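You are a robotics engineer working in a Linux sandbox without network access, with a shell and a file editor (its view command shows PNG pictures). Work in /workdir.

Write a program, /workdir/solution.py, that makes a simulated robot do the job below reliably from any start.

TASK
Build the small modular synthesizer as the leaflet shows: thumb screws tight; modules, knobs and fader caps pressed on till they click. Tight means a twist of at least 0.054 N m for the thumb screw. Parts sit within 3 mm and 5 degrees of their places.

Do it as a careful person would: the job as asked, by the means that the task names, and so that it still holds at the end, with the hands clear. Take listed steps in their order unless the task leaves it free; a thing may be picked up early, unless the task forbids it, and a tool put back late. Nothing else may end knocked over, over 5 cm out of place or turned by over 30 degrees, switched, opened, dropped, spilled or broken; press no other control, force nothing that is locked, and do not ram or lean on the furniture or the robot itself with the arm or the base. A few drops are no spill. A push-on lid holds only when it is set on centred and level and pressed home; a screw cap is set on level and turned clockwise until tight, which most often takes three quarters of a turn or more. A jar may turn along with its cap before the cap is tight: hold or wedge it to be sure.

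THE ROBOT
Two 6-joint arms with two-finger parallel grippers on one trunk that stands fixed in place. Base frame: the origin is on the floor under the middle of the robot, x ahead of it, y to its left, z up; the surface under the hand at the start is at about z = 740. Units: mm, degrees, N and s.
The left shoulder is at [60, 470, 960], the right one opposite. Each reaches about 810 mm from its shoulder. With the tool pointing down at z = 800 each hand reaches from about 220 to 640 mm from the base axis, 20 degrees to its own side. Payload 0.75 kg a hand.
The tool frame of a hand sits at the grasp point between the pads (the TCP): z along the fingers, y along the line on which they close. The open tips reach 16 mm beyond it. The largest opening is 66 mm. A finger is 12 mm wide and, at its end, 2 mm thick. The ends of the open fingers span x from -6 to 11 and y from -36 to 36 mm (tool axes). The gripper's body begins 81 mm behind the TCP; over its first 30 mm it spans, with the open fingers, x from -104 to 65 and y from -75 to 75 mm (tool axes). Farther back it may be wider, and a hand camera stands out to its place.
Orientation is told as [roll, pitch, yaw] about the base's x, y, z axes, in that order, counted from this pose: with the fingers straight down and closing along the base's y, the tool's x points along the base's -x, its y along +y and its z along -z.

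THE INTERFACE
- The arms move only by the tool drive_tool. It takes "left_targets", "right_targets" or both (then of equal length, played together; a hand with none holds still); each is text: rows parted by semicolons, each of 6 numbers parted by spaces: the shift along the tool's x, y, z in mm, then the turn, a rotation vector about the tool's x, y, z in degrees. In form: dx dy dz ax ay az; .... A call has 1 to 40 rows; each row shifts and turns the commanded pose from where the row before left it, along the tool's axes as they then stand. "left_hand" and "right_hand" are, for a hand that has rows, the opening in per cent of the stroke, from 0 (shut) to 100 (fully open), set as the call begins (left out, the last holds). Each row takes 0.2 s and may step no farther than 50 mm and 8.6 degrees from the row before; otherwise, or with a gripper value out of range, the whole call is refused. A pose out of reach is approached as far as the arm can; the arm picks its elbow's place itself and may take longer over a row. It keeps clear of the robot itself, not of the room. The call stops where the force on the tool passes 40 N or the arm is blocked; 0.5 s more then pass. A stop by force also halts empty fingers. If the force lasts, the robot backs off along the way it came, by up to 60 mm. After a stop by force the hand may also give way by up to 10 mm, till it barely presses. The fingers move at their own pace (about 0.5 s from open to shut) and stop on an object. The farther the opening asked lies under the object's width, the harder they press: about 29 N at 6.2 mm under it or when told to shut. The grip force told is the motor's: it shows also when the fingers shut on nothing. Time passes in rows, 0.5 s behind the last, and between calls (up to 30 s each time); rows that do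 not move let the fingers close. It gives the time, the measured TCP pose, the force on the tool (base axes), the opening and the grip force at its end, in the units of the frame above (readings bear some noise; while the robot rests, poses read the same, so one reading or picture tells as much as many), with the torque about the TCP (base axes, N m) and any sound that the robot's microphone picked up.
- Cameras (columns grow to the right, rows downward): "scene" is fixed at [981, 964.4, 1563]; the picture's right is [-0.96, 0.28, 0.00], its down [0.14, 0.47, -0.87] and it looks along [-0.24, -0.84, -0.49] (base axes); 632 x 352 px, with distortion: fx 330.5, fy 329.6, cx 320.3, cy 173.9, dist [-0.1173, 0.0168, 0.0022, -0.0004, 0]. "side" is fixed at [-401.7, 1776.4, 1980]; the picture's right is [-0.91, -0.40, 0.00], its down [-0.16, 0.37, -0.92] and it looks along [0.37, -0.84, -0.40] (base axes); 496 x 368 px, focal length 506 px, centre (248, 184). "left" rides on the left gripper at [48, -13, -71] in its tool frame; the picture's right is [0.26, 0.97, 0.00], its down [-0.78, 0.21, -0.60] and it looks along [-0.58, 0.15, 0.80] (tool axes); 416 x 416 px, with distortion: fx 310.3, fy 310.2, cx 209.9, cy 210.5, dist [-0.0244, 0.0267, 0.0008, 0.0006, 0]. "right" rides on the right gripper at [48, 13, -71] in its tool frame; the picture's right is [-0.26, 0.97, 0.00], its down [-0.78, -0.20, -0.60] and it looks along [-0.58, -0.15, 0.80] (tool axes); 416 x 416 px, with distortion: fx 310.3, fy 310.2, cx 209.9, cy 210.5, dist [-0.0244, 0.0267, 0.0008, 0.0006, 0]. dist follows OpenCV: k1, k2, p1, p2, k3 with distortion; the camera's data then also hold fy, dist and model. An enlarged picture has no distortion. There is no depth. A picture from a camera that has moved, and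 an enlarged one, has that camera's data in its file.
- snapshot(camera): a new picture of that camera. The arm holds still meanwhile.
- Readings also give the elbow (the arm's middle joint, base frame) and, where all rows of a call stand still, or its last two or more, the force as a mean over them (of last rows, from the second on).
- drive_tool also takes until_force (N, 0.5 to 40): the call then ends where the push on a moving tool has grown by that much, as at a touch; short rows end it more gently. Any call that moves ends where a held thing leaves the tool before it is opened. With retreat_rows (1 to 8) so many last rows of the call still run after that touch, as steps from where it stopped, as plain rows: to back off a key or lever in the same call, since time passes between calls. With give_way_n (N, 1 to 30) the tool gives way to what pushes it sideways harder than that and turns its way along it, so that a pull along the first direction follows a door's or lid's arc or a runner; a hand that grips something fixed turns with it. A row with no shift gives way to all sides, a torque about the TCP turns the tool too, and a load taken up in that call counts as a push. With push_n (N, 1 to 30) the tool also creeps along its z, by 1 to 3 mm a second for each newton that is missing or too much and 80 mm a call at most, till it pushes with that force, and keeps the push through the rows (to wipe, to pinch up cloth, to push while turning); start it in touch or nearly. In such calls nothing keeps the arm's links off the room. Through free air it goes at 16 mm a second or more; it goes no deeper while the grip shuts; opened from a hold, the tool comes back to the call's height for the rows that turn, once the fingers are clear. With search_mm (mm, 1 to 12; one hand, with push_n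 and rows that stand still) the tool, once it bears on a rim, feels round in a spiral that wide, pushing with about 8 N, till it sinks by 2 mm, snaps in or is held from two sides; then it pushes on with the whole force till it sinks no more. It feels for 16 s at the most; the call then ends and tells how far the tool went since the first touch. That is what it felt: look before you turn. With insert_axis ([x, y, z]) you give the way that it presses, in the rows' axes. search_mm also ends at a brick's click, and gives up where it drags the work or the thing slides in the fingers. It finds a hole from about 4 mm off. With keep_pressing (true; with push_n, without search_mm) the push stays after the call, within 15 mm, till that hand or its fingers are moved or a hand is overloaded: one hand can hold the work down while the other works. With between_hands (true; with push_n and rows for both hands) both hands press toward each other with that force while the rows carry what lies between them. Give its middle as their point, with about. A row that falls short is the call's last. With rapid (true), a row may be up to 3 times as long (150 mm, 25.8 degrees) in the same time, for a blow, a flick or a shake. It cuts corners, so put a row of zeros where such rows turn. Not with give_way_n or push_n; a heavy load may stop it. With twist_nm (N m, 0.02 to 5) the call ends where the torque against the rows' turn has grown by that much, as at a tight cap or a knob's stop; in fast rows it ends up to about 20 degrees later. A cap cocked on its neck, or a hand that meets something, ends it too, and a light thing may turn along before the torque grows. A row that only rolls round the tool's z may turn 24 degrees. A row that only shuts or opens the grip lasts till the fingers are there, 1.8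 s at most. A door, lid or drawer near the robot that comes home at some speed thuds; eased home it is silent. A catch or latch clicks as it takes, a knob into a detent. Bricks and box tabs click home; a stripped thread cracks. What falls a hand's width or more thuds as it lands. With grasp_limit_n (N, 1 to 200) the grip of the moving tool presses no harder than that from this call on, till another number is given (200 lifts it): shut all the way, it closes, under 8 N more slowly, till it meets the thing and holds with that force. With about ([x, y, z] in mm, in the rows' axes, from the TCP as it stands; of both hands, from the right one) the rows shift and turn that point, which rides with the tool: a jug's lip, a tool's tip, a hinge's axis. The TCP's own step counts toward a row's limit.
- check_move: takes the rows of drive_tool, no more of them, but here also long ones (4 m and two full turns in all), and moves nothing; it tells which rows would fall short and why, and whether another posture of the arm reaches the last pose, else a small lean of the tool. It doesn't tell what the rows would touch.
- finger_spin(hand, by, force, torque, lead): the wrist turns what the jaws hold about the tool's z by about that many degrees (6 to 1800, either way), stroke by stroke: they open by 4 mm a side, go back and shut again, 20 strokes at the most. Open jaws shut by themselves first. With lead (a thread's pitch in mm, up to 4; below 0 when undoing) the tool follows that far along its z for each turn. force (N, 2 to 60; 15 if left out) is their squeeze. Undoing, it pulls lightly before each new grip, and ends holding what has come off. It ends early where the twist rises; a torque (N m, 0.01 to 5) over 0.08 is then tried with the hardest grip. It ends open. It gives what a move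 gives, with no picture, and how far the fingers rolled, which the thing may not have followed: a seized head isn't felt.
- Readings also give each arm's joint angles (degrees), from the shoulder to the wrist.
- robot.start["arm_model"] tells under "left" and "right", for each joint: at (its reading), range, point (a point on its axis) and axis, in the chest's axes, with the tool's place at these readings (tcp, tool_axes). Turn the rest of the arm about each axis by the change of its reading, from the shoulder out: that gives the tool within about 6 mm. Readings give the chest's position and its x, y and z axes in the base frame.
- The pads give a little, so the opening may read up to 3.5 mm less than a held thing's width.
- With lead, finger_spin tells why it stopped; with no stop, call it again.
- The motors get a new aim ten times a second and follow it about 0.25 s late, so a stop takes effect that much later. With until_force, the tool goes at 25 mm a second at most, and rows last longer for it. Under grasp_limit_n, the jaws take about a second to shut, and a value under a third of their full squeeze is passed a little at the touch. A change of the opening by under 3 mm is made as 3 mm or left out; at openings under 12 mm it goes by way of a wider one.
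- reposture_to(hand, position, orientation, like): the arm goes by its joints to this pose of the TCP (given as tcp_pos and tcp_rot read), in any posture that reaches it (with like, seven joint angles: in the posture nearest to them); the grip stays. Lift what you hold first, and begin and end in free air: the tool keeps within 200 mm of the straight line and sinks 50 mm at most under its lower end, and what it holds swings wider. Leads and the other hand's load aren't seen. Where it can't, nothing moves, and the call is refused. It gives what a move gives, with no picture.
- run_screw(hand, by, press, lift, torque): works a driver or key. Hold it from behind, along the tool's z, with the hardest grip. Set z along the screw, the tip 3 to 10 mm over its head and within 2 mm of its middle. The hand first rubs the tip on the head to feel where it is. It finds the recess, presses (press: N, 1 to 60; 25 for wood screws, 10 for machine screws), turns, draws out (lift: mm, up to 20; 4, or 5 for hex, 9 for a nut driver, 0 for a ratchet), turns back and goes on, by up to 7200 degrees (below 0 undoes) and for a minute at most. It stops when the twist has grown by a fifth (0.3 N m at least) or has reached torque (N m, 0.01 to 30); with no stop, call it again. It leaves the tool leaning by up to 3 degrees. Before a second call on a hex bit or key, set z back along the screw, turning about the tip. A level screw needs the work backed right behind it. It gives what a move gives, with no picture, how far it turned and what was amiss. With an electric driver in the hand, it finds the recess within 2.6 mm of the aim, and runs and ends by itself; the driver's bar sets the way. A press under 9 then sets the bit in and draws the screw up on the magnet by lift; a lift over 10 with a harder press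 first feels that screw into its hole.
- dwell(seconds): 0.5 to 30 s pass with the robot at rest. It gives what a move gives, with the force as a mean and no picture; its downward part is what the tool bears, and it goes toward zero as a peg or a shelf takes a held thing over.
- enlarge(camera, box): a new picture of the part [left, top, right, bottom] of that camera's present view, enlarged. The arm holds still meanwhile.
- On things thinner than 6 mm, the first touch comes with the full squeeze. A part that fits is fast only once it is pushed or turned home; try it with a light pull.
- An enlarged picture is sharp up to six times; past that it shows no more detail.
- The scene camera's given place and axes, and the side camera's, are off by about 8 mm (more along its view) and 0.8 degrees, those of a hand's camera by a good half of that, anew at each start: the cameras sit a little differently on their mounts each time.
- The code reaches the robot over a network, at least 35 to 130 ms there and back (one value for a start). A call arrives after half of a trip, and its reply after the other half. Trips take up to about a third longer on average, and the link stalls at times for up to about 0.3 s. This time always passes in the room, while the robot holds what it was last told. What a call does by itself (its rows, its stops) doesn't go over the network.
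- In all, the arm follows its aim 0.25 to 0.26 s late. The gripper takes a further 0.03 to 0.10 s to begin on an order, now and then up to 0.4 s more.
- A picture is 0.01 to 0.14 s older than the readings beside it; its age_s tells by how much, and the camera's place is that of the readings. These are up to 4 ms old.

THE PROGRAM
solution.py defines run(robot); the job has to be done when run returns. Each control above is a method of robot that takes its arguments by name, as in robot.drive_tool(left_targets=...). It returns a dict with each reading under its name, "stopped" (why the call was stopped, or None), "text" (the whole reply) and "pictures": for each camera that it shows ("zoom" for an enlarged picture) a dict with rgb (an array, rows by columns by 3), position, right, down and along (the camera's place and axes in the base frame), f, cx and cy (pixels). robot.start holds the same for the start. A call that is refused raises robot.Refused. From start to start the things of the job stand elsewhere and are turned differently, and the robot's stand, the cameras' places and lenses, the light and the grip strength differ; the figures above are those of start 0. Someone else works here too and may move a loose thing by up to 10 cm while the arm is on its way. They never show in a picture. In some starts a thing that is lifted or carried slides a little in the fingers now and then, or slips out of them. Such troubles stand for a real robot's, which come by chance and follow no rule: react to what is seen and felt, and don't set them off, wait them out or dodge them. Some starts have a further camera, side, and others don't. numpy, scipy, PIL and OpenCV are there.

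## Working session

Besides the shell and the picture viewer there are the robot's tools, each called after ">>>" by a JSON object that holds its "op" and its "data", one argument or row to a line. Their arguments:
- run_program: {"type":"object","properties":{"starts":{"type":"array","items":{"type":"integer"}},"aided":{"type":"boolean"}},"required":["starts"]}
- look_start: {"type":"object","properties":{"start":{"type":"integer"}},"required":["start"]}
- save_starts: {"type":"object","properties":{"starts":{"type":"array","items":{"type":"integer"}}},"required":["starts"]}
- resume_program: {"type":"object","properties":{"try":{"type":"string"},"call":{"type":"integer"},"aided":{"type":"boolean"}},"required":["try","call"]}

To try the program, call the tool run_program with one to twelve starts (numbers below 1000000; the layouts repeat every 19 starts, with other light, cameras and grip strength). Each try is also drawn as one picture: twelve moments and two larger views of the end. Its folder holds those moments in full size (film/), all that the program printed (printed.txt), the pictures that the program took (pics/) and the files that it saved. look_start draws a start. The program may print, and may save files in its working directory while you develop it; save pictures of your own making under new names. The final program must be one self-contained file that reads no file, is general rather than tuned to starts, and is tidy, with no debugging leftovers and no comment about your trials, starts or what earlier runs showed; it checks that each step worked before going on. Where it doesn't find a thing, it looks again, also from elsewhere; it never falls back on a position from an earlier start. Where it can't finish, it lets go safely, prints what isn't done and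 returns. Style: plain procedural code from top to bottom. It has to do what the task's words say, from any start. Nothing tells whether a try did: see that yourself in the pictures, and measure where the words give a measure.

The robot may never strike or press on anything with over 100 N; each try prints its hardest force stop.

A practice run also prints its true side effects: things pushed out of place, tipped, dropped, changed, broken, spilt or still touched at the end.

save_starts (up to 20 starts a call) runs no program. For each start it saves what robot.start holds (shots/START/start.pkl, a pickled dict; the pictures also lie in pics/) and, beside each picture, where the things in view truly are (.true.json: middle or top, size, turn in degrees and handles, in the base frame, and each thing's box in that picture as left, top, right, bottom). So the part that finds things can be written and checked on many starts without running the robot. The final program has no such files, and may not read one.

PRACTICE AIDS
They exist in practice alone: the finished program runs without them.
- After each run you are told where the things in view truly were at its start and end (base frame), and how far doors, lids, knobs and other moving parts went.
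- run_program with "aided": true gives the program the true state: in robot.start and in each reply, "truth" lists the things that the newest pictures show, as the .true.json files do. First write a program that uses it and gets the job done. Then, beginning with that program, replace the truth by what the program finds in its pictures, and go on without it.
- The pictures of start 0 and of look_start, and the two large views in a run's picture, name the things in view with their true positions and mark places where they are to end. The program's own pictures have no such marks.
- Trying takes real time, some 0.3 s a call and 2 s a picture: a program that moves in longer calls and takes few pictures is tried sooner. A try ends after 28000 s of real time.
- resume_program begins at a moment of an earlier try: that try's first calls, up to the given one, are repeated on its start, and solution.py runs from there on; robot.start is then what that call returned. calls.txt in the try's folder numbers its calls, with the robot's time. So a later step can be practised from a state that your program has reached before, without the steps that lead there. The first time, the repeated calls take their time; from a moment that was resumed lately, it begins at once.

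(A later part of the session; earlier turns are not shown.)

```bash
cd /workdir; cat src/40_vision.py src/50_motion.py
```

```text
# ---------------------------------------------------------------- fitting the model to a picture

def view_of(arm, picture):
    """A picture without distortion, with what is needed to relate it to the model."""
    K = np.array([[picture['f'], 0, picture['cx'] - 0.5], [0, picture.get('fy', picture['f']), picture['cy'] - 0.5], [0, 0, 1]])
    rgb = np.ascontiguousarray(picture['rgb'])
    size = rgb.shape[1::-1]
    if 'dist' in picture:
        maps = cv2.initUndistortRectifyMap(K, np.array(picture['dist'], float), None, K, size, cv2.CV_32FC1)
        rgb = cv2.remap(rgb, *maps, cv2.INTER_CUBIC, borderMode=cv2.BORDER_REPLICATE)
    return Record(frame=arm.camera, camera=placed(arm.camera), focal=np.diag(K)[:2], middle=K[:2, 2], size=np.array(size),
                  rgb=cv2.GaussianBlur(rgb.astype(np.float32), (0, 0), 0.7),
                  fingers={finger.slot.start: placed(finger) for one in world.arms for finger in one.fingers})


def frozen(view):
    """The view with its camera's place taken as settled, so that it stays of use after the arm has moved."""
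    return Record(**{**vars(view), 'frame': None})


def scene_of(things, view):
    return scenery([(thing.shape, view.fingers.get(thing.slot.start, placed(thing))) for thing in things])


def project(view, points):
    local = (points - view.camera[:3, 3]) @ view.camera[:3, :3]
    return local[..., :2] / np.maximum(local[..., 2:], 1e-3) * view.focal + view.middle


def rays_of(view, pixels):
    return unit((pixels - view.middle) / view.focal @ view.camera[:3, :2].T + view.camera[:3, 2])


def in_picture(view, pixels, border=3):
    return np.all((pixels > border) & (pixels < view.size - 1 - border), -1)


def colours_at(image, pixels):
    """The image's values at a two-dimensional array of pixels."""
    return cv2.remap(image, pixels.astype(np.float32), None, cv2.INTER_LINEAR, borderMode=cv2.BORDER_REPLICATE)


def shaded(paint, facing):
    light = np.where(paint == PAINTS.index('finger'), 0.8, 0.58 + 0.42 * np.clip(facing[:, 2], -0.3, 1))
    return PAINT_RGB[paint] * light[:, None]


def grid(xs, ys):
    return np.stack(np.meshgrid(xs, ys), -1)


def rendered(view, scene, pixels):
    """The distance, solid and normal that a scene has at each pixel."""
    rays = rays_of(view, pixels.reshape(-1, 2))
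    parts = [cast(scene, view.camera[:3, 3], rays[k:k + 4000]) for k in range(0, len(rays), 4000)]
    return [np.concatenate(part).reshape(pixels.shape[:-1] + part[0].shape[1:]) for part in zip(*parts)]


def likeness(view):
    """For each paint and pixel, from 0 to 1, how well the paint explains the colour under the picture's light."""
    scene, seen = scene_of(known_things(), view), np.log(view.rgb + 12)
    pixels = grid(np.arange(4, view.size[0], 8), np.arange(4, view.size[1], 8))
    _, first, facing = rendered(view, scene, pixels)
    paint = scene['paint'][first]
    lit = (first >= 0) & (facing[..., 2] > 0.8) & (PAINT_RGB[paint].max(-1) > 85)
    tints, tint = (colours_at(seen, pixels) - np.log(PAINT_RGB[paint] + 12))[lit], np.zeros(3)
    for width in (0.2, 0.15, 0.1, 0.07, 0.07):
        gaps = tints - tint
        weights = np.exp(-np.sum((gaps - 0.7 * gaps.mean(1, keepdims=True)) ** 2, 1) / (2 * width ** 2))
        tint += weights @ gaps / (weights.sum() + 0.01)
    view.tint = tint  # dev
    maps, grain = [], 0.035 + 2 / np.exp(seen.mean(-1))
    for name, rgb in PAINT.items():
        expected = np.minimum(np.log(np.add(rgb, 12)) + tint, np.log(267))
        gaps = seen - expected.astype(np.float32)
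        light = gaps.mean(-1)
        hue = expected - expected.mean() - tint + tint.mean()
        along = (gaps - light[..., None]) @ unit(hue)
        across = np.sum((gaps - light[..., None]) ** 2, -1) - along ** 2
        low, high = SHADES.get(name, (-0.6, 0.2))
        misfit = across / grain ** 2 + (along / (grain + 0.25 * norm(hue))) ** 2 + ((light - np.clip(light, low, high)) / 0.15) ** 2
        maps.append(1 / (1 + misfit / 2))
    return np.array(maps, np.float32)


def looked_up(maps, paint, pixels, outside=0.0):
    """The mean of the paints' maps over a set of pixels, for each set in a stack."""
    column, row = np.moveaxis(np.rint(pixels).astype(int), -1, 0)
    inside = (column >= 0) & (column < maps.shape[2]) & (row >= 0) & (row < maps.shape[1])
    return np.mean(np.where(inside, maps[paint, row * inside, column * inside], outside), -1)


def picture_shift(view):
    """The turn and shift that lay the model's picture on the real one, as a function of pixels."""
    things, maps = known_things(), likeness(view)
    scene, pixels = scene_of(things, view), grid(np.arange(0, view.size[0], 7), np.arange(0, view.size[1], 7))
    _, first, _ = rendered(view, scene, pixels)
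    fingers = cv2.resize(np.uint8(scene['paint'][first] == PAINTS.index('finger')), tuple(view.size)) > 0
    maps[:, fingers] = 0.6
    scene = scene_of(known_things([view.frame.parent]), view)
    paint = scene['paint'][np.maximum(rendered(view, scene, pixels)[1], 0)]
    telling = cv2.dilate(np.uint8(paint != PAINTS.index('table')), np.ones((7, 7))) > 0
    best = np.zeros(3)

    def moved(points, moves):
        return (points - view.middle) @ about(2, moves[..., 2] / 5)[..., :2, :2] + view.middle + moves[..., None, :2]

    for stride in (9, 3, 1) if telling.any() else ():
        moves = best + stride * np.array(list(itertools.product(range(-6, 7), range(-6, 7), range(-4, 5))))
        best = moves[np.argmax(looked_up(maps, paint[telling], moved(pixels[telling], moves), 0.6) - 1e-4 * norm(moves, axis=1))]
    return lambda points: moved(points, best) - points


def visible_edges(view, things, fitted):
    """The marks of the fitted things that should show in the view, with the colours on their two sides."""
    scene, eye, rows = scene_of(things, view), view.camera[:3, 3], []
    for owner, thing in enumerate(things):
        T, marks = placed(thing), thing.shape['marks'][:None if thing in fitted else 0]
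        rows.append(np.c_[apply(T, marks[:, :3]), marks[:, 3:6] @ T[:3, :3].T, marks[:, 6:], np.full(len(marks), owner)])
    rows = np.concatenate(rows)
    across = np.cross(rows[:, 3:6], unit(rows[:, :3] - eye))
    rows[:, :3] += unit(across) * rows[:, 6:7]
    rows = rows[(norm(across, axis=1) > 0.2) & in_picture(view, project(view, rows[:, :3]))]
    point, direction, solid, owner = rows[:, :3], rows[:, 3:6], rows[:, 7].astype(int), rows[:, 9].astype(int)
    across, pixel = unit(np.cross(direction, point - eye)), project(view, point)
    depth, first, facing = cast(scene, eye, unit(np.r_[point - 0.1 * across, point + 0.1 * across] - eye))
    colours = shaded(scene['paint'][first], facing).reshape(2, -1, 3)
    first, depth = first.reshape(2, -1), depth.reshape(2, -1)
    own = (scene['owner'][first] == owner) & (scene['index'][first] == solid)
    shows = (own.any(0) & (first.min(0) >= 0) & (depth.min(0) > norm(point - eye, axis=1) - 1.5)
             & (norm(np.log(colours[1] / colours[0]), axis=1) > 0.3))
    normal = unit(project(view, point + 0.1 * direction) - pixel)[:, ::-1] * [-1, 1]
    scale = 10 * np.sum((project(view, point + 0.1 * across) - pixel) * normal, 1)
    edges = dict(point=point, across=across, pixel=pixel, normal=normal * np.sign(scale)[:, None], scale=abs(scale),
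                 behind=colours[0], beyond=colours[1], owner=owner, solid=solid, blur=rows[:, 8])
    return Record(**{name: values[shows] for name, values in edges.items()})


def find_edges(view, edges, reach):
    """For each mark, the offsets and strengths of up to three like edges within its reach, in pixels."""
    steps = np.arange(-int(reach.max()) - 2, int(reach.max()) + 3)
    pixels = edges.pixel[:, None] + steps[:, None] * edges.normal[:, None]
    along = edges.normal[:, None, ::-1] * [-1.5, 1.5]
    profile = sum(colours_at(view.rgb, pixels + k * along) for k in (-1, 0, 1)) / 3
    change = np.log(edges.beyond / edges.behind)
    change = unit(change - 0.75 * change.mean(1, keepdims=True)) / unit(edges.behind + edges.beyond)
    slope = np.einsum('nsc,nc->ns', profile[:, 2:] - profile[:, :-2], change) / 2
    light = cv2.blur(norm(profile, axis=2), (9, 1), borderType=cv2.BORDER_REPLICATE)[:, 2:-2] + 25
    before, here, after = slope[:, :-2], slope[:, 1:-1], slope[:, 2:]
    strength = np.where((here > before) & (here >= after) & (abs(steps[2:-2]) <= reach[:, None]), here / light, 0)
    strength[strength < np.maximum(0.03, 0.35 * strength.max(1, keepdims=True))] = 0
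    offset = steps[2:-2] + 0.5 * (before - after) / np.minimum(before - 2 * here + after, -1e-6) * (strength > 0)
    best = np.argsort(-strength, 1)[:, :3]
    return np.take_along_axis(offset, best, 1), np.take_along_axis(strength, best, 1)


def fit(view, fitted, widest=40, shift=None):
    """Updates all unknowns from the edges of the fitted things, and notes how many of each one's were found."""
    saved, things = belief(), known_things()
    values, vectors = np.linalg.eigh(world.doubt)
    root = vectors[:, values > 1e-7] * np.sqrt(values[values > 1e-7])
    guess, edges = np.zeros(root.shape[1]), None
    for thing in fitted:
        thing.support = None
    for share in (3, 3, 3, 1.3, 0.5, 0) if shift else (3, 1.3, 0.5, 0):
        view.camera = placed(view.frame) if view.frame else view.camera
        edges = visible_edges(view, things, fitted)
        if len(edges.owner) < 6:
            return restore(saved)
        motion = np.c_[edges.across, np.cross(edges.point, edges.across)] * edges.scale[:, None]
        effect, camera = np.zeros((len(motion), len(guess))), twists(view.frame)
        for owner in np.unique(edges.owner):
            effect[edges.owner == owner] = motion[edges.owner == owner] @ ((twists(things[owner]) - camera) @ root)
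        if shift:
            offset = np.sum(shift(edges.pixel) * edges.normal, 1) * [things[k].family != 'finger' for k in edges.owner]
            guess, shift = np.linalg.solve(100 * np.eye(len(guess)) + effect.T @ effect, effect.T @ offset), None
            restore(saved, root @ guess)
            continue
        noise = np.hypot(0.4, edges.blur * edges.scale)
        reach = np.clip(np.minimum(share * norm(effect, axis=1), share * widest / 3), 1.5 + 3 * noise, None)
        offset, strength = find_edges(view, edges, reach)
        offset += (effect @ guess)[:, None]
        _, solid, marks = np.unique(100 * edges.owner + edges.solid, return_inverse=True, return_counts=True)
        for narrowing in 0.6 * 0.65 ** np.arange(7):
            width = np.hypot(2 * noise, narrowing * reach)
            misses = offset - (effect @ guess)[:, None]
            best = np.arange(len(width)), np.argmax(np.sqrt(strength) / (1 + (misses / width[:, None]) ** 2) ** 2, 1)
            weight = (strength[best] > 0) * (2 / width / (1 + (misses[best] / width) ** 2)) ** 2 / (1 + marks[solid] / 20)
            information = np.eye(len(guess)) + (effect.T * weight) @ effect
            guess = np.linalg.solve(information, effect.T @ (weight * offset[best]))
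        restore(saved, root @ guess)
    world.doubt = root @ np.linalg.solve(information, root.T)
    view.camera = placed(view.frame) if view.frame else view.camera
    found = (strength[best] > 0) & (abs(misses[best]) < 0.3 + 2 * noise)
    plainness = np.minimum(norm(np.log(edges.beyond / edges.behind), axis=1), 1)
    for owner in np.unique(edges.owner):
        if plainness[edges.owner == owner].sum() > 10:
            things[owner].support = np.average(found, weights=plainness * (edges.owner == owner))
    view.edges, view.found = edges, found  # dev
    return None


def poorly_seen(things, limit=0.5):
    return [thing for thing in things if thing.support is not None and thing.support < limit]


def observe(view, widest=40):
    """Fits all known things. One that doesn't match may have been nudged; if not, it is left out."""
    saved, things = belief(), known_things()
    fit(view, things, widest)
    doubted, missing = poorly_seen(things), []
    for _ in range(2 if doubted else 0):
        restore(saved)
        for thing in doubted:
            if thing not in missing and thing.family != 'finger':
                loosen(thing, (3, 3, 0.3, 0.5, 0.5, 3))
        fit(view, [thing for thing in things if thing not in missing], widest)
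        missing = poorly_seen(doubted, 0.6)
        if not missing:
            break


# ---------------------------------------------------------------- driving the arms
# arm.aim holds the joint angles of the commanded pose. Friction lets a joint trail its aim: by
# TRAIL[1] when it moves the positive way and by TRAIL[0] the other way.

TRAIL = np.array([[-0.15, -1.3, -0.4, -0.15, -0.25, -0.15], [0.15, 0.55, 0.2, 0.15, 0.15, 0.15]])
STIFFNESS = np.array([0.75, 4.6, 4.0, 1.4, 0.65, 0.2])  # N m for each degree
STROKE = 66.0
TIP = np.array([3.2, 0, 16.3])  # the middle of the fingertips, in the tool's axes


def read_pose(reply, side):
    roll, pitch, yaw = reply[side + '_tcp_rot']
    return pose(about(2, yaw) @ about(1, pitch) @ about(0, roll) @ POINTING_DOWN, reply[side + '_tcp_pos'])


def new_arm(side, start):
    out = 1 if side == 'left' else -1
    arm = Record(name=side, out=out, shoulder=pose(at=(60, 470 * out, 960)), signs=np.array([-out, 1, 1, -out, 1, -out]),
                 holds=None, aim=None)
    picture = arm.lens = start['pictures'][side]
    axes = Rotation.from_matrix(np.c_[picture['right'], picture['down'], picture['along']]).as_matrix()
    arm.base = new_frame('base', None, arm.shoulder, (5, 4, 3, 0.3, 0.3, 0))
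    arm.links = new_frame('links', arm.base, pose(), (0.7, 0.7, 0.7, 2, 2, 3), angles=np.zeros(6))
    arm.links.offsets = np.zeros(6)
    arm.tool = new_frame('tool', arm.links, pose(), 0)
    arm.camera = new_frame('camera', arm.tool, inv(read_pose(start, side)) @ pose(axes, picture['position']), (3, 3, 5, 0.5, 0.5, 0.5))
    arm.fingers = [new_thing(f'finger {s}') for s in SIGNS]
    for finger in arm.fingers:
        put(finger, pose(), 0, arm.tool)
    world.arms.append(arm)
    return arm


def take_readings(reply):
    """Sets both arms' links and fingers from a reply. The error of the last posture fades as an arm moves."""
    for arm in world.arms:
        q = np.delete(reply[arm.name + '_joint angles'], 2) * arm.signs
        effect = jacobian(q) / np.repeat([4, 1.2], 3)[:, None]
        miss = step_between(arm.shoulder @ linkage(q)[0], read_pose(reply, arm.name)) / np.repeat([4, 1.2], 3)
        q = q + np.linalg.solve(effect.T @ effect + np.eye(6), effect.T @ miss)
        kept = np.exp(-norm(q - arm.links.angles) / 25)
        arm.tool.pose = nudged(pose(), kept * step_between(pose(), arm.tool.pose))
        world.doubt[arm.tool.slot] *= kept
        world.doubt[:, arm.tool.slot] *= kept
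        loosen(arm.tool, np.sqrt(1 - kept ** 2) * np.repeat([0.4, 0.12], 3))
        arm.links.angles, arm.links.pose = q, linkage(q + arm.links.offsets)[0]
        arm.width = reply[arm.name + '_gripper_width']
        arm.force = np.array(reply.get(arm.name + '_mean force', reply[arm.name + '_ft_force']))
        for s, finger in zip(SIGNS, arm.fingers):
            finger.pose = pose(at=(0, s * arm.width / 2, 0))
        if arm.aim is None:
            arm.aim = q


def begin(robot):
    world.robot, world.frames, world.things, world.arms, world.doubt = robot, [], [], [], np.zeros((0, 0))
    world.table = new_thing('table')
    put(world.table, pose(at=TABLE_TOP * Z), 0)
    world.left, world.right = new_arm('left', robot.start), new_arm('right', robot.start)
    take_readings(robot.start)


def rows_of(arm, aims):
    path = linkage(np.array([arm.aim, *aims]))[0]
    steps = inv(path[:-1]) @ path[1:]
    return [' '.join(f'{value:.3f}' for value in row) for row in np.c_[steps[:, :3, 3], turn_of(steps)]]


def drive(arm, aims, opening=None, **options):
    """Commands a row for each set of joint angles, and the opening in mm."""
    rows = rows_of(arm, aims)
    if opening is not None:
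        options[arm.name + '_hand'] = float(np.clip(100 * opening / STROKE, 0, 100))
    for first in range(0, len(rows), 40):
        reply = world.robot.drive_tool(**{arm.name + '_targets': '; '.join(rows[first:first + 40])}, **options)
        take_readings(reply)
        log_reply(arm, reply, aims[-1], len(rows))  # dev
        if reply['stopped']:
            break
    arm.aim = arm.links.angles if reply['stopped'] else np.array(aims[-1])
    return reply


def relax(arm):
    """In free air no joint is farther from its aim than friction allows: a greater gap is a drift of the aim."""
    arm.aim = arm.links.angles + np.clip(arm.aim - arm.links.angles, *TRAIL)


def spaced(corners, stride=42):
    """Joint angles along the lines between corners, close enough together to be rows."""
    rows = []
    for a, b in zip(corners, corners[1:]):
        path = linkage(np.linspace(a, b, 13))[0]
        steps = inv(path[:-1]) @ path[1:]
        count = 12 * max(norm(steps[:, :3, 3], axis=1).max() / stride, norm(turn_of(steps), axis=1).max() / min(8.2, stride / 3))
        rows.extend(np.linspace(a, b, int(count) + 2)[1:])
    return rows


def follow(arm, corners, opening=None, stride=42):
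    """Moves through sets of joint angles, aiming past each by as much as the joints will trail."""
    ways = np.diff([arm.links.angles, *corners], axis=0)
    aims = corners + TRAIL.mean(0) + np.ptp(TRAIL, axis=0) / 2 * np.clip(ways / 0.2, -1, 1)
    reply = drive(arm, spaced([arm.aim, *aims], stride), opening)
    relax(arm)
    return reply


def bears(arm):
    """Whether the tool is pushed upward by more than the joints' friction can account for."""
    return arm.force[2] > 7.5


def nudge(arm, T, point=TIP):
    """One small step that brings a point of the tool toward where the pose T has it.
    The large joints move in jerks, so each of them is only used where that pays."""
    q, weights = arm.links.angles, np.array([1, 1, 0.8, 0.7, 0.7, 1])
    miss = step_between(placed(arm.tool) @ pose(at=point), T @ pose(at=point)) * weights
    effect, choices = jacobian(q + arm.links.offsets, point) * weights[:, None], []
    for large in itertools.product((0, 1), repeat=3):
        used = effect * (*large, 1, 1, 1)
        step = np.linalg.solve(used.T @ used + 0.05 * np.eye(6), used.T @ miss)
        choices.append((np.sum((used @ step - miss) ** 2) + np.sum((0.13 * used) ** 2), step))
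    step = min(choices, key=lambda choice: choice[0])[1]
    aim = np.where(abs(step) > 0.05, q + step + np.where(step > 0, TRAIL[1], TRAIL[0]), 0.85 * arm.aim + 0.15 * q)
    reply = drive(arm, [*spaced([arm.aim, aim], 12), aim])
    if not bears(arm):
        arm.aim = arm.aim + np.sign(step) * ((arm.links.angles - q) * np.sign(step) > 0.08) * (abs(step) > 0.05)
        relax(arm)
    return reply


def miss_of(arm, T, point=TIP):
    return apply(T, point) - apply(placed(arm.tool), point)


def creep(arm, T, tolerance=0.6, point=TIP, tries=8):
    """Nudges till a point of the tool is where the pose T has it; its height matters less."""
    for _ in range(tries):
        if norm(miss_of(arm, T, point) * [1, 1, 0.4]) < tolerance and norm(step_between(placed(arm.tool), T)[3:]) < 2.2:
            return
        nudge(arm, T, point)
```

```bash
cd /workdir; cat src/55_paths.py src/60_find.py src/65_survey.py
```

```text
# ---------------------------------------------------------------- free postures and paths

SAFE_HEIGHT = TABLE_TOP + 130
ROBOT_BODY = shape([box('black', (-250, 162), (-630, 630), (780, 845), None)] + [rod('black', 60, 470 * s, 105, (833, 1010), None) for s in SIGNS])
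HAND_BODY = shape([box('finger', (-27, 27), (-75, 75), (-130, -81), None), box('finger', (-104, 66), (-28, 28), (-135, -70), None),
                   box('finger', (-35, 35), (-35, 35), (-235, -130), None)])


def skin(solids, spacing):
    """Points on the faces of blocks, each given by its corners."""
    points = []
    for corners in solids:
        grid = corners.reshape(2, 2, 2, 3)
        counts = [int(norm(np.diff(grid, axis=k), axis=-1).max() / spacing) + 2 for k in range(3)]
        a, b, c = (np.linspace((1, 0), (0, 1), count) for count in counts)
        outer = np.pad(np.zeros(np.subtract(counts, 2), bool), 1, constant_values=True)
        points.append(np.einsum('ai,bj,ck,ijkx->abcx', a, b, c, grid)[outer])
    return np.concatenate(points)


FINGER_SKIN = np.r_[skin(SHAPES['finger 1']['corners'][:2], 20),
                    skin([wedge('finger', ((-9, 12.2), (2.1, 11), -4), ((-1.8, 8.2), (0.1, 2.2), 16.3))['corners']], 7.5)]
HAND_SKIN = np.r_[skin([box('finger', *sides)['corners'] for sides in (
    ((-27, 27), (-75, 75), (-130, -81)), ((-104, -27), (-23, 23), (-135, -81)), ((40, 66), (-2, 28), (-100, -66)))], 19),
    skin([box('finger', (-35, 35), (-35, 35), (-235, -150))['corners']], 45)]


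def hand_points(arm, opening):
    finger = FINGER_SKIN + opening / 2 * Y
    return np.r_[finger, finger * [1, -1, 1], HAND_SKIN * [1, -arm.out, 1]]


def obstacles(arm, but=()):
    """All that the arm could run into, the robot and its other hand too."""
    robot = [(ROBOT_BODY, pose()), (HAND_BODY, placed(other_arm(arm).tool))]
    return scenery([(thing.shape, placed(thing)) for thing in known_things([arm.tool, *but])] + robot)


def other_arm(arm):
    return world.left if arm is world.right else world.right


def room(arm, scene, T, opening):
    """The hand's least clearance at each pose, less a margin that grows from the fingertips backward."""
    points = hand_points(arm, opening)
    return np.min(clearance(scene, apply(T, points)) - np.clip(0.06 * (16 - points[:, 2]), 0, 6), -1)


def strain(q):
    """How awkward postures are: 0 in the middle of the joints' ranges, infinite beyond what is usable."""
    usable = np.array([[-110, -60, 24, -125, 13, -168], [110, 67, 165, 125, 116, 168]])
    easy = np.array([[-90, -30, 45, -60, 28, -140], [90, 55, 150, 60, 98, 140]])
    beyond = np.maximum(np.maximum((easy[0] - q) / (easy[0] - usable[0]), (q - easy[1]) / (usable[1] - easy[1])), 0)
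    return np.where(np.all(beyond <= 1, -1), np.sum(beyond ** 2, -1), np.inf)


def way_is_clear(arm, scene, corners, opening):
    """Whether the hand and its load keep off everything, more so the farther they are from the path's ends."""
    path = tool_at(arm, np.array(spaced(corners, 20)))
    gaps = room(arm, scene, path, opening)
    if arm.holds:
        gaps = np.minimum(gaps, clearance(scene, apply(path @ arm.holds.pose, skin(arm.holds.shape['corners'], 15))).min(1))
    from_ends = cdist(path[:, :3, 3], tool_at(arm, np.array([corners[0], corners[-1]]))[:, :3, 3]).min(1)
    return np.all(gaps > np.minimum(0.2 * from_ends - 2, 18))


def raised(arm, q, height):
    """The posture with the tool lifted to a height, and drawn toward the shoulder if need be."""
    T = tool_at(arm, q)
    inward = unit((arm.shoulder - T)[:3, 3] * [1, 1, 0])
    options = angles_for(arm, shifted(T, max(height - T[2, 3], 0) * Z + np.arange(0, 120, 10)[:, None] * inward))
    return next((option for option in options if option[2] > 20), q - [0, 12, 0, 0, 0, 0])


def travel(arm, T, opening=None):
    """Brings the tool near T, over the top of whatever is in between."""
    start, goal, scene = arm.links.angles, angles_for(arm, T), obstacles(arm)
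    corners = [start, goal]
    for height in SAFE_HEIGHT + np.array([-30, 10, 60, 120]):
        if way_is_clear(arm, scene, corners, max(arm.width, opening or 0)):
            break
        corners = [start, raised(arm, start, height), raised(arm, goal, height), goal]
    corners = [b for a, b in zip(corners, corners[1:]) if norm(b - a) > 0.01] or [goal]
    return follow(arm, corners, opening)


def glide(arm, T, opening=None, stride=12):
    """Moves the tool to about T in a straight line, as far as it reaches."""
    start = placed(arm.tool)
    step = step_between(start, T)
    shares = np.linspace(0, 1, int(norm(step) / 40) + 2)[1:]
    corners = angles_for(arm, np.array([nudged(start, share * step) for share in shares]))
    return follow(arm, [q for q in corners if q[2] > 15] or [arm.links.angles], opening, stride)


def park(arm):
    travel(arm, pose(POINTING_DOWN, (330, 420 * arm.out, TABLE_TOP + 230)), STROKE)


def aim_camera(arm, point, distance, direction=Z):
    """Moves the camera to see a point from about that direction, in the part of the picture above the fingers."""
    choices = np.array(list(itertools.product(range(0, 360, 30), (1, 14, 27, 40, 53, 66), range(0, 360, 20), (0, 50, 120))))
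    R = about(2, choices[:, 0]) @ about(1, choices[:, 1]) @ about(2, choices[:, 2])
    tools = pose(R @ about(0, 170), point + (distance + choices[:, 3:]) * R[:, :, 2]) @ inv(arm.camera.pose)
    q, scene = angles_for(arm, tools), obstacles(arm)
    cost = (strain(q) + (angle_between(R[:, :, 2], direction) / 22) ** 2 + choices[:, 3] / 80
            + np.nan_to_num(norm(q - arm.links.angles, axis=1)) / 130)
    for k in np.argsort(cost)[:np.isfinite(cost).sum()]:
        if room(arm, scene, tools[k], STROKE) > 20:
            travel(arm, tools[k], None if arm.holds else STROKE)
            return


def picture(arm, point=None, size=0):
    """A view from the arm's camera; with a point, enlarged so that it shows size mm around it."""
    if point is not None:
        whole = view_of(arm, arm.lens)
        half = np.clip(whole.focal[0] * size / 2 / norm(point - whole.camera[:3, 3]), whole.size[0] / 12, whole.size.min() / 2)
        middle = np.clip(project(whole, point), half, whole.size - half)
        frame = [int(value) for value in np.r_[middle - half, middle + half]]
        return view_of(arm, world.robot.enlarge(camera=arm.name, box=frame)['pictures']['zoom'])
    return view_of(arm, world.robot.snapshot(camera=arm.name)['pictures'][arm.name])


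# ---------------------------------------------------------------- finding things in a picture

UPRIGHT, ON_SIDE, ON_END, OVERTURNED = np.eye(3), about(1, 90), about(0, 90), about(1, 180)
ANY, HALF, FINE, ROUND = range(0, 360, 30), range(0, 180, 30), range(0, 360, 12), (0,)
RESTS = {  # the paint to look for, then the ways to lie: the turn, the height of the origin and the yaws to try
    'case': ('pcb', (UPRIGHT, 0, FINE)), 'board': ('board', (UPRIGHT, 0, FINE)), 'holder': ('holder', (UPRIGHT, 0, FINE[:15])),
    'module': (None, (UPRIGHT, 36, FINE), *((turn(tilt), 24, ANY) for tilt in (15 * X, -25 * X, 25 * Y, -25 * Y))),
    'cheek': ('walnut', (UPRIGHT, 28, FINE[:15]), (ON_SIDE, 12, FINE), (OVERTURNED, 28, FINE[:15])),
    'screw': ('steel', (UPRIGHT, 8.5, ROUND), (about(1, 90), 7, ANY), (OVERTURNED, 5.5, ROUND)),
    'knob': (None, (UPRIGHT, 8, ROUND), (ON_SIDE, 8.7, ANY), (OVERTURNED, 8, ROUND)),
    'cap': ('green', (UPRIGHT, 8, HALF), (ON_SIDE, 6, ANY), (ON_END, 9, ANY), (OVERTURNED, 8, HALF)),
}
FURNISHINGS = ('case', 'board', 'holder', 'leaflet')


def extent(thing):
    return min(norm(thing.shape['corners'], axis=-1).max(), 15 if thing.family == 'screw' else 999)


def leeway(thing, mm):
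    """The doubt of a thing whose outline is uncertain by some mm. The large ones stand flat on the table."""
    doubt = np.repeat([mm, min(mm / extent(thing) / DEG, 12)], 3)
    return np.minimum(doubt, [99, 99, 0.1, 0.03, 0.03, 99]) if thing.family in FURNISHINGS else doubt


def evidence(view, thing):
    """For each paint, how much better than the other known things it explains each pixel; and their distance."""
    scene, maps = scene_of(known_things([thing]), view), likeness(view)
    depth, first, _ = rendered(view, scene, grid(np.arange(0.5, view.size[0], 2), np.arange(0.5, view.size[1], 2)))
    depth, paint = (cv2.resize(np.float32(image), tuple(view.size), interpolation=cv2.INTER_NEAREST) for image in (depth, scene['paint'][first]))
    near = np.array([cv2.dilate(np.uint8(paint == k), np.ones((5, 5))) for k in range(len(PAINTS))])
    explained, shown = np.max(maps * near, 0), 1 - near[[PAINTS.index('finger'), PAINTS.index('paper')]].max(0)
    if thing.family == 'screw':  # steel is as grey as the board, but it glints
        grey = np.log(view.rgb.mean(-1) + 25)
        glint = cv2.morphologyEx(grey, cv2.MORPH_GRADIENT, np.ones((5, 5))) * (cv2.dilate(near.sum(0, np.uint8), np.ones((3, 3))) == 1)
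        explained = explained / (1 + (cv2.blur(glint, (5, 5)) / 0.2) ** 4)
    gains = (maps - explained) * shown
    key = PAINTS.index(RESTS[thing.family][0] or thing.name.split()[0])
    heat = np.maximum(gains[key], 0.7 * gains[PAINTS.index('black')] if thing.family == 'knob' else 0).clip(0)
    return Record(view=view, scene=scene, key=key, heat=heat, maps=np.r_[gains, -heat[None]], depth=depth,
                  strange=np.float32(explained < 0.35) * shown)


def outline(clues, thing, T, stride):
    """The pixels and paints of a thing at T where it isn't hidden, with a rim of pixels of paint -1."""
    view = clues.view
    corners = np.clip(project(view, apply(T, thing.shape['corners'].reshape(-1, 3))), -view.size, 2 * view.size)
    pixels = grid(*(np.arange(low - stride, high + 2 * stride, stride) for low, high in zip(corners.min(0), corners.max(0))))
    depth, first, _ = rendered(view, scenery([(thing.shape, T)]), pixels)
    shows = (cv2.dilate(np.uint8(first >= 0), np.ones((3, 3))) > 0) & ((first < 0) | (depth < colours_at(clues.depth, pixels) + 12))
    return pixels[shows], np.where(first >= 0, thing.shape['paint'][first], -1)[shows]


def match(clues, thing, T, fineness=20, steps=0):
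    """The area (mm2) that a thing explains at T or, with steps, at the best level shift from there; and that pose."""
    view = clues.view
    away = T[:3, 3] - view.camera[:3, 3]
    size = extent(thing) / fineness
    stride = view.focal[0] * size / max(away @ view.camera[:3, 2], 40)
    pixels, paint = outline(clues, thing, T, stride)
    if len(paint) == 0:
        return 0.0, T
    shifts = stride * grid(np.arange(-steps, steps + 1), np.arange(-steps, steps + 1)).reshape(-1, 1, 2)
    scores = looked_up(clues.maps, paint, pixels + shifts) * len(paint) * size ** 2
    ray = rays_of(view, project(view, T[:3, 3]) + shifts[scores.argmax(), 0])
    return scores.max(), pose(T[:3, :3], view.camera[:3, 3] + ray * away[2] / ray[2]) if steps else T


def ground(scene, point):
    """The height of the first surface under a point."""
    return point[2] - cast(scene, point, -Z[None])[0][0]


def sightings(clues, thing, around, radius, most=4):
    """For each spot within a radius around a point where the thing may be, its likely poses; the best first."""
    view, eye, found = clues.view, clues.view.camera[:3, 3], []
    size = view.focal[0] * extent(thing) / norm(around - eye)
    points = eye + rays_of(view, grid(*map(np.arange, view.size))) * (clues.depth[..., None] - min(extent(thing), 30))
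    heat = cv2.blur(clues.heat, (int(0.8 * size) + 1,) * 2) * (norm((points - around)[..., :2], axis=-1) < radius)
    if extent(thing) < 30:  # a small part stands out from known ground; mats and the floor don't
        heat *= np.clip((0.34 - cv2.blur(clues.strange, (int(6 * size),) * 2, borderType=cv2.BORDER_REPLICATE)) / 0.12, 0, 1)
    for _ in range(most):
        row, column = np.unravel_index(heat.argmax(), heat.shape)
        if heat[row, column] < 0.06:
            break
        cv2.circle(heat, (int(column), int(row)), int(1.3 * size), 0, -1)
        seed = points[row, column]
        floor = ground(clues.scene, seed + 12 * Z) if extent(thing) < 30 else TABLE_TOP
        options = []
        for R, height, yaws in RESTS[thing.family][1:]:
            step = np.ptp(yaws[:2])
            ring = [match(clues, thing, pose(about(2, yaw) @ R, (*seed[:2], floor + height)), 9, 6) for yaw in yaws]
            peaks = [one for k, one in enumerate(ring) if one[0] >= max(ring[k - 1][0], ring[(k + 1) % len(ring)][0])]
            for _, T in sorted(peaks, key=lambda one: -one[0])[:2]:
                for fineness, yaw in ((18, step / 3), (30, step / 8)):
                    score, T = max((match(clues, thing, nudged(T, [0, 0, 0, 0, 0, s * yaw]), fineness, 2) for s in (-1, 0, 1)),
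                                   key=lambda one: one[0])
                options.append((score, T))
        found.append(sorted(options, key=lambda one: -one[0]))
    found.sort(key=lambda options: -options[0][0])
    return [[T for score, T in options[:7] if score > 0.4 * options[0][0]] for options in found if options[0][0] > 0.04 * extent(thing) ** 2]


def best_pose(thing, all_clues, options):
    """Fits the thing to all views from each pose. Gives the best fit with the share of its edges and its area found."""
    saved, fits = belief(), []
    for T in options:
        put(thing, T, leeway(thing, 3 + extent(thing) / 12))
        supports = []
        for clues in all_clues:
            fit(clues.view, [thing], 25)
            supports += [] if thing.support is None else [thing.support]
        area = np.mean([match(clues, thing, placed(thing), 30)[0] for clues in all_clues]) / extent(thing) ** 2
        fits.append(Record(pose=placed(thing), support=np.mean(supports or 0), area=area))
    restore(saved)
    thing.known, largest = False, max(one.area for one in fits)
    fits.sort(key=lambda one: -one.support - one.area / max(largest, 0.01))
    log_fits(thing, all_clues, fits)  # dev
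    return fits[0]


# ---------------------------------------------------------------- looking round the table

OVERVIEW = 380.0  # distance of the camera for a wide view


def slanted(bearing, lean=30):
    return about(2, bearing) @ about(1, lean) @ Z


def look(arm, point, distance=OVERVIEW, direction=Z, size=None):
    """Aims the camera, takes a picture and updates the model from it."""
    aim_camera(arm, point, distance, direction)
    view = picture(arm) if size is None else picture(arm, point, size)
    observe(view)
    log_view(view, 'look')  # dev
    return frozen(view)


def table_spots(arm):
    """Points whose wide views cover an arm's half of the table."""
    return [np.array([x, y * arm.out, TABLE_TOP]) for x, y in ((450, 250), (320, 330), (570, 330), (320, 120), (520, 60), (430, 470))]


def learn_fingers(arm):
    """Finds how the camera sits on the hand. In the mean of several views only the fingers stay sharp."""
    views = []
    for x, y in ((330, 400), (420, 250), (300, 150), (450, 60), (330, -20), (470, -30)):
        aim_camera(arm, np.array([x, y * arm.out, TABLE_TOP]), OVERVIEW)
        views.append(picture(arm))
    blend = Record(**{**vars(views[-1]), 'rgb': np.mean([view.rgb for view in views], 0)})
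    fit(blend, arm.fingers)
    log_view(blend, 'fingers')  # dev
    return [frozen(view) for view in views[3:]]


def learn_joints(arm):
    """Finds the errors of an arm's readings from views of the case from several sides."""
    supports = []
    for along, distance, bearing, lean in ((0, 380, 0, 0), (0, 330, 180, 30), (-40, 280, 90, 35), (40, 280, 135, 15), (-80, 240, -90, 10)):
        aim_camera(arm, apply(placed(world.case), (along * arm.out, 0, 30)), distance, slanted(bearing * arm.out, lean))
        view = picture(arm)
        fit(view, known_things(), 10, picture_shift(view))
        log_view(view, 'joints')  # dev
        supports.append(world.case.support or 0)
    return min(supports) > 0.6


def find_case(arm, views):
    """Finds the case with an arm whose errors aren't known yet, and learns them on it."""
    case, middle = world.case, np.array([430, 0, TABLE_TOP])
    for view in views:
        for options in sightings(evidence(view, case), case, middle, 300, 2)[:1]:
            saved = belief()
            aim_camera(arm, apply(options[0], 30 * Z), OVERVIEW + 40)
            near = picture(arm)
            clues = evidence(frozen(near), case)
            options = sum(sightings(clues, case, options[0][:3, 3], 120, 2), options[:1])
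            put(case, best_pose(case, [clues], options).pose, leeway(case, 80))
            fit(near, known_things(), 8)
            if learn_joints(arm):
                return True
            restore(saved)
            case.known = False
    return False


def shows_colour(thing, all_clues, T):
    """Whether a knob's coloured top shows in one of the views."""
    for clues in all_clues:
        pixels, paint = outline(clues, thing, T, 2)
        top = paint == clues.key
        if top.sum() > 0.08 * len(top) and looked_up(clues.maps, clues.key, pixels[top]) > 0.15:
            return True
    return False


def examine(arm, thing, T):
    """Looks closely, from two or three sides, for the thing near pose T, and takes it to be there if it fits."""
    size, point, all_clues, options = extent(thing), T[:3, 3], [], [T]
    thing.known, bearing = False, heading(arm.shoulder[:3, 3] - point)
    sides = [slanted(bearing + 60, 25), slanted(bearing - 60, 30)]
    for side in sides:
        all_clues.append(evidence(look(arm, point, max(200 + size, 2.2 * size), side, 30 + 3.2 * size), thing))
        options += sum(sightings(all_clues[-1], thing, point, 10 + size / 2, 1), [])
        if len(all_clues) < 2:
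            continue
        best = best_pose(thing, all_clues, options)
        if best.area < 0.08 or best.support < 0.52:
            return False
        rivals = [other for other in world.things if other.family == thing.family == 'knob' and not other.known and other.name != thing.name]
        if size < 30 and abs(best.pose[2, 2]) < 0.7 and len(sides) < 4 and max(best.pose[:3, 2] @ one for one in sides) < 0.45:
            sides.append(slanted(heading(best.pose[:3, 2]), 45))
            options = [best.pose]
        elif not rivals or shows_colour(thing, all_clues, best.pose):
            put(thing, best.pose, leeway(thing, 0.7 + size / 100))
    return thing.known


def find(arm, thing, views, plainly=False):
    """Searches for a thing in the wide views at hand, then in new ones, which are added to them.
    With plainly, it only tries the first views and what clearly shows in them."""
    spots, tried = table_spots(arm), []
    if thing.known:
        spots.insert(0, placed(thing)[:3, 3])
    thing.known = False
    for k in range(2 if plainly else 2 * len(spots)):
        spot = spots[k % len(spots)]
        if k == len(views):
            views.append(look(arm, spot, OVERVIEW, slanted(100 * k, 25 * (k >= len(spots)))))
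        clues = evidence(views[k], thing)
        for options in sightings(clues, thing, spot, 240)[:2]:
            point = options[0][:3, 3]
            if plainly and thing.family == 'knob' and not shows_colour(thing, [clues], options[0]):
                continue
            if point[0] > TABLE_EDGE and all(norm(point - other) > extent(thing) for other in tried):
                tried.append(point)
                if examine(arm, thing, options[0]):
                    return True
    return False


def find_leaflet(views):
    """The leaflet only has to be kept clear of. Around it all is warmer in colour or darker."""
    border = np.r_[np.linspace((-200, -96, 1), (200, -96, 1), 24), *(np.linspace((210 * s, -91, 10), (210 * s, 30, 250), 12) for s in SIGNS)]
    outward = np.repeat([-Y, -X, X], [24, 12, 12], 0)
    best = np.array([720.0, 0, -90])
    for stride in (1, 0.3):
        trials = best + stride * np.array(list(itertools.product(range(-90, 91, 10), range(-200, 201, 20), range(-24, 25, 3))))
        poses, scores = pose(about(2, trials[:, 2]), trials * [1, 1, 0] + TABLE_TOP * Z), 0
        for view in views:
            pixels = [project(view, apply(poses, border + s * 11 * stride * outward)) for s in (1, -1)]
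            change = np.subtract(*(colours_at(np.log(cv2.blur(view.rgb, (3, 3)) + 12), side) for side in pixels))
            contrast = np.maximum((change[..., 0] - change[..., 2]) / 0.12 * (change[..., 2] < 0.3), -change[..., 2] / 0.8)
            scores = scores + np.mean(np.clip(contrast, 0, 1) * in_picture(view, pixels[0]), 1)
        best = trials[scores.argmax()]
    put(new_thing('leaflet'), poses[scores.argmax()], 0)
    log('leaflet', best, scores.max())  # dev
    return scores.max() > 0.8


def find_holder(arm):
    """The holder is under those modules that lie level and in line."""
    holder = new_thing('holder')
    poses = np.array([placed(thing) for thing in known_things() if thing.family == 'module'] or [pose()])
    T = poses[np.argmin(cdist(poses[:, :3, 3], poses[:, :3, 3]).sum(1))]
    examine(arm, holder, pose(about(2, heading(T[:3, 0])), (*T[:2, 3], TABLE_TOP)))


def survey():
    """Learns the arms' errors and finds every thing. Tells whether the job can begin."""
    left, right = world.left, world.right
    world.case = new_thing('case')
    park(right)
    if not find_case(left, learn_fingers(left)):
        return False
    if not find_leaflet([look(left, np.array([600, y, TABLE_TOP]), 480, slanted(180, 30)) for y in (-100, 130)]):
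        return False
    views = []
    for colour in MODULES:
        find(left, new_thing(colour + ' module'), views)
    find_holder(left)
    park(left)
    learn_fingers(right)
    if not learn_joints(right):
        return False
    views = []
    knobs = [colour + ' knob' for colour in MODULES if colour != 'green' for _ in MODULES[colour][2]]
    parts = [new_thing(kind) for kind in ['board'] + ['cheek'] * 2 + knobs + ['cap'] * 2 + ['screw'] * 5]
    for plainly in (True, False):
        for part in parts:
            if not part.known:
                find(right, part, views, plainly and extent(part) < 30)
    return True
```

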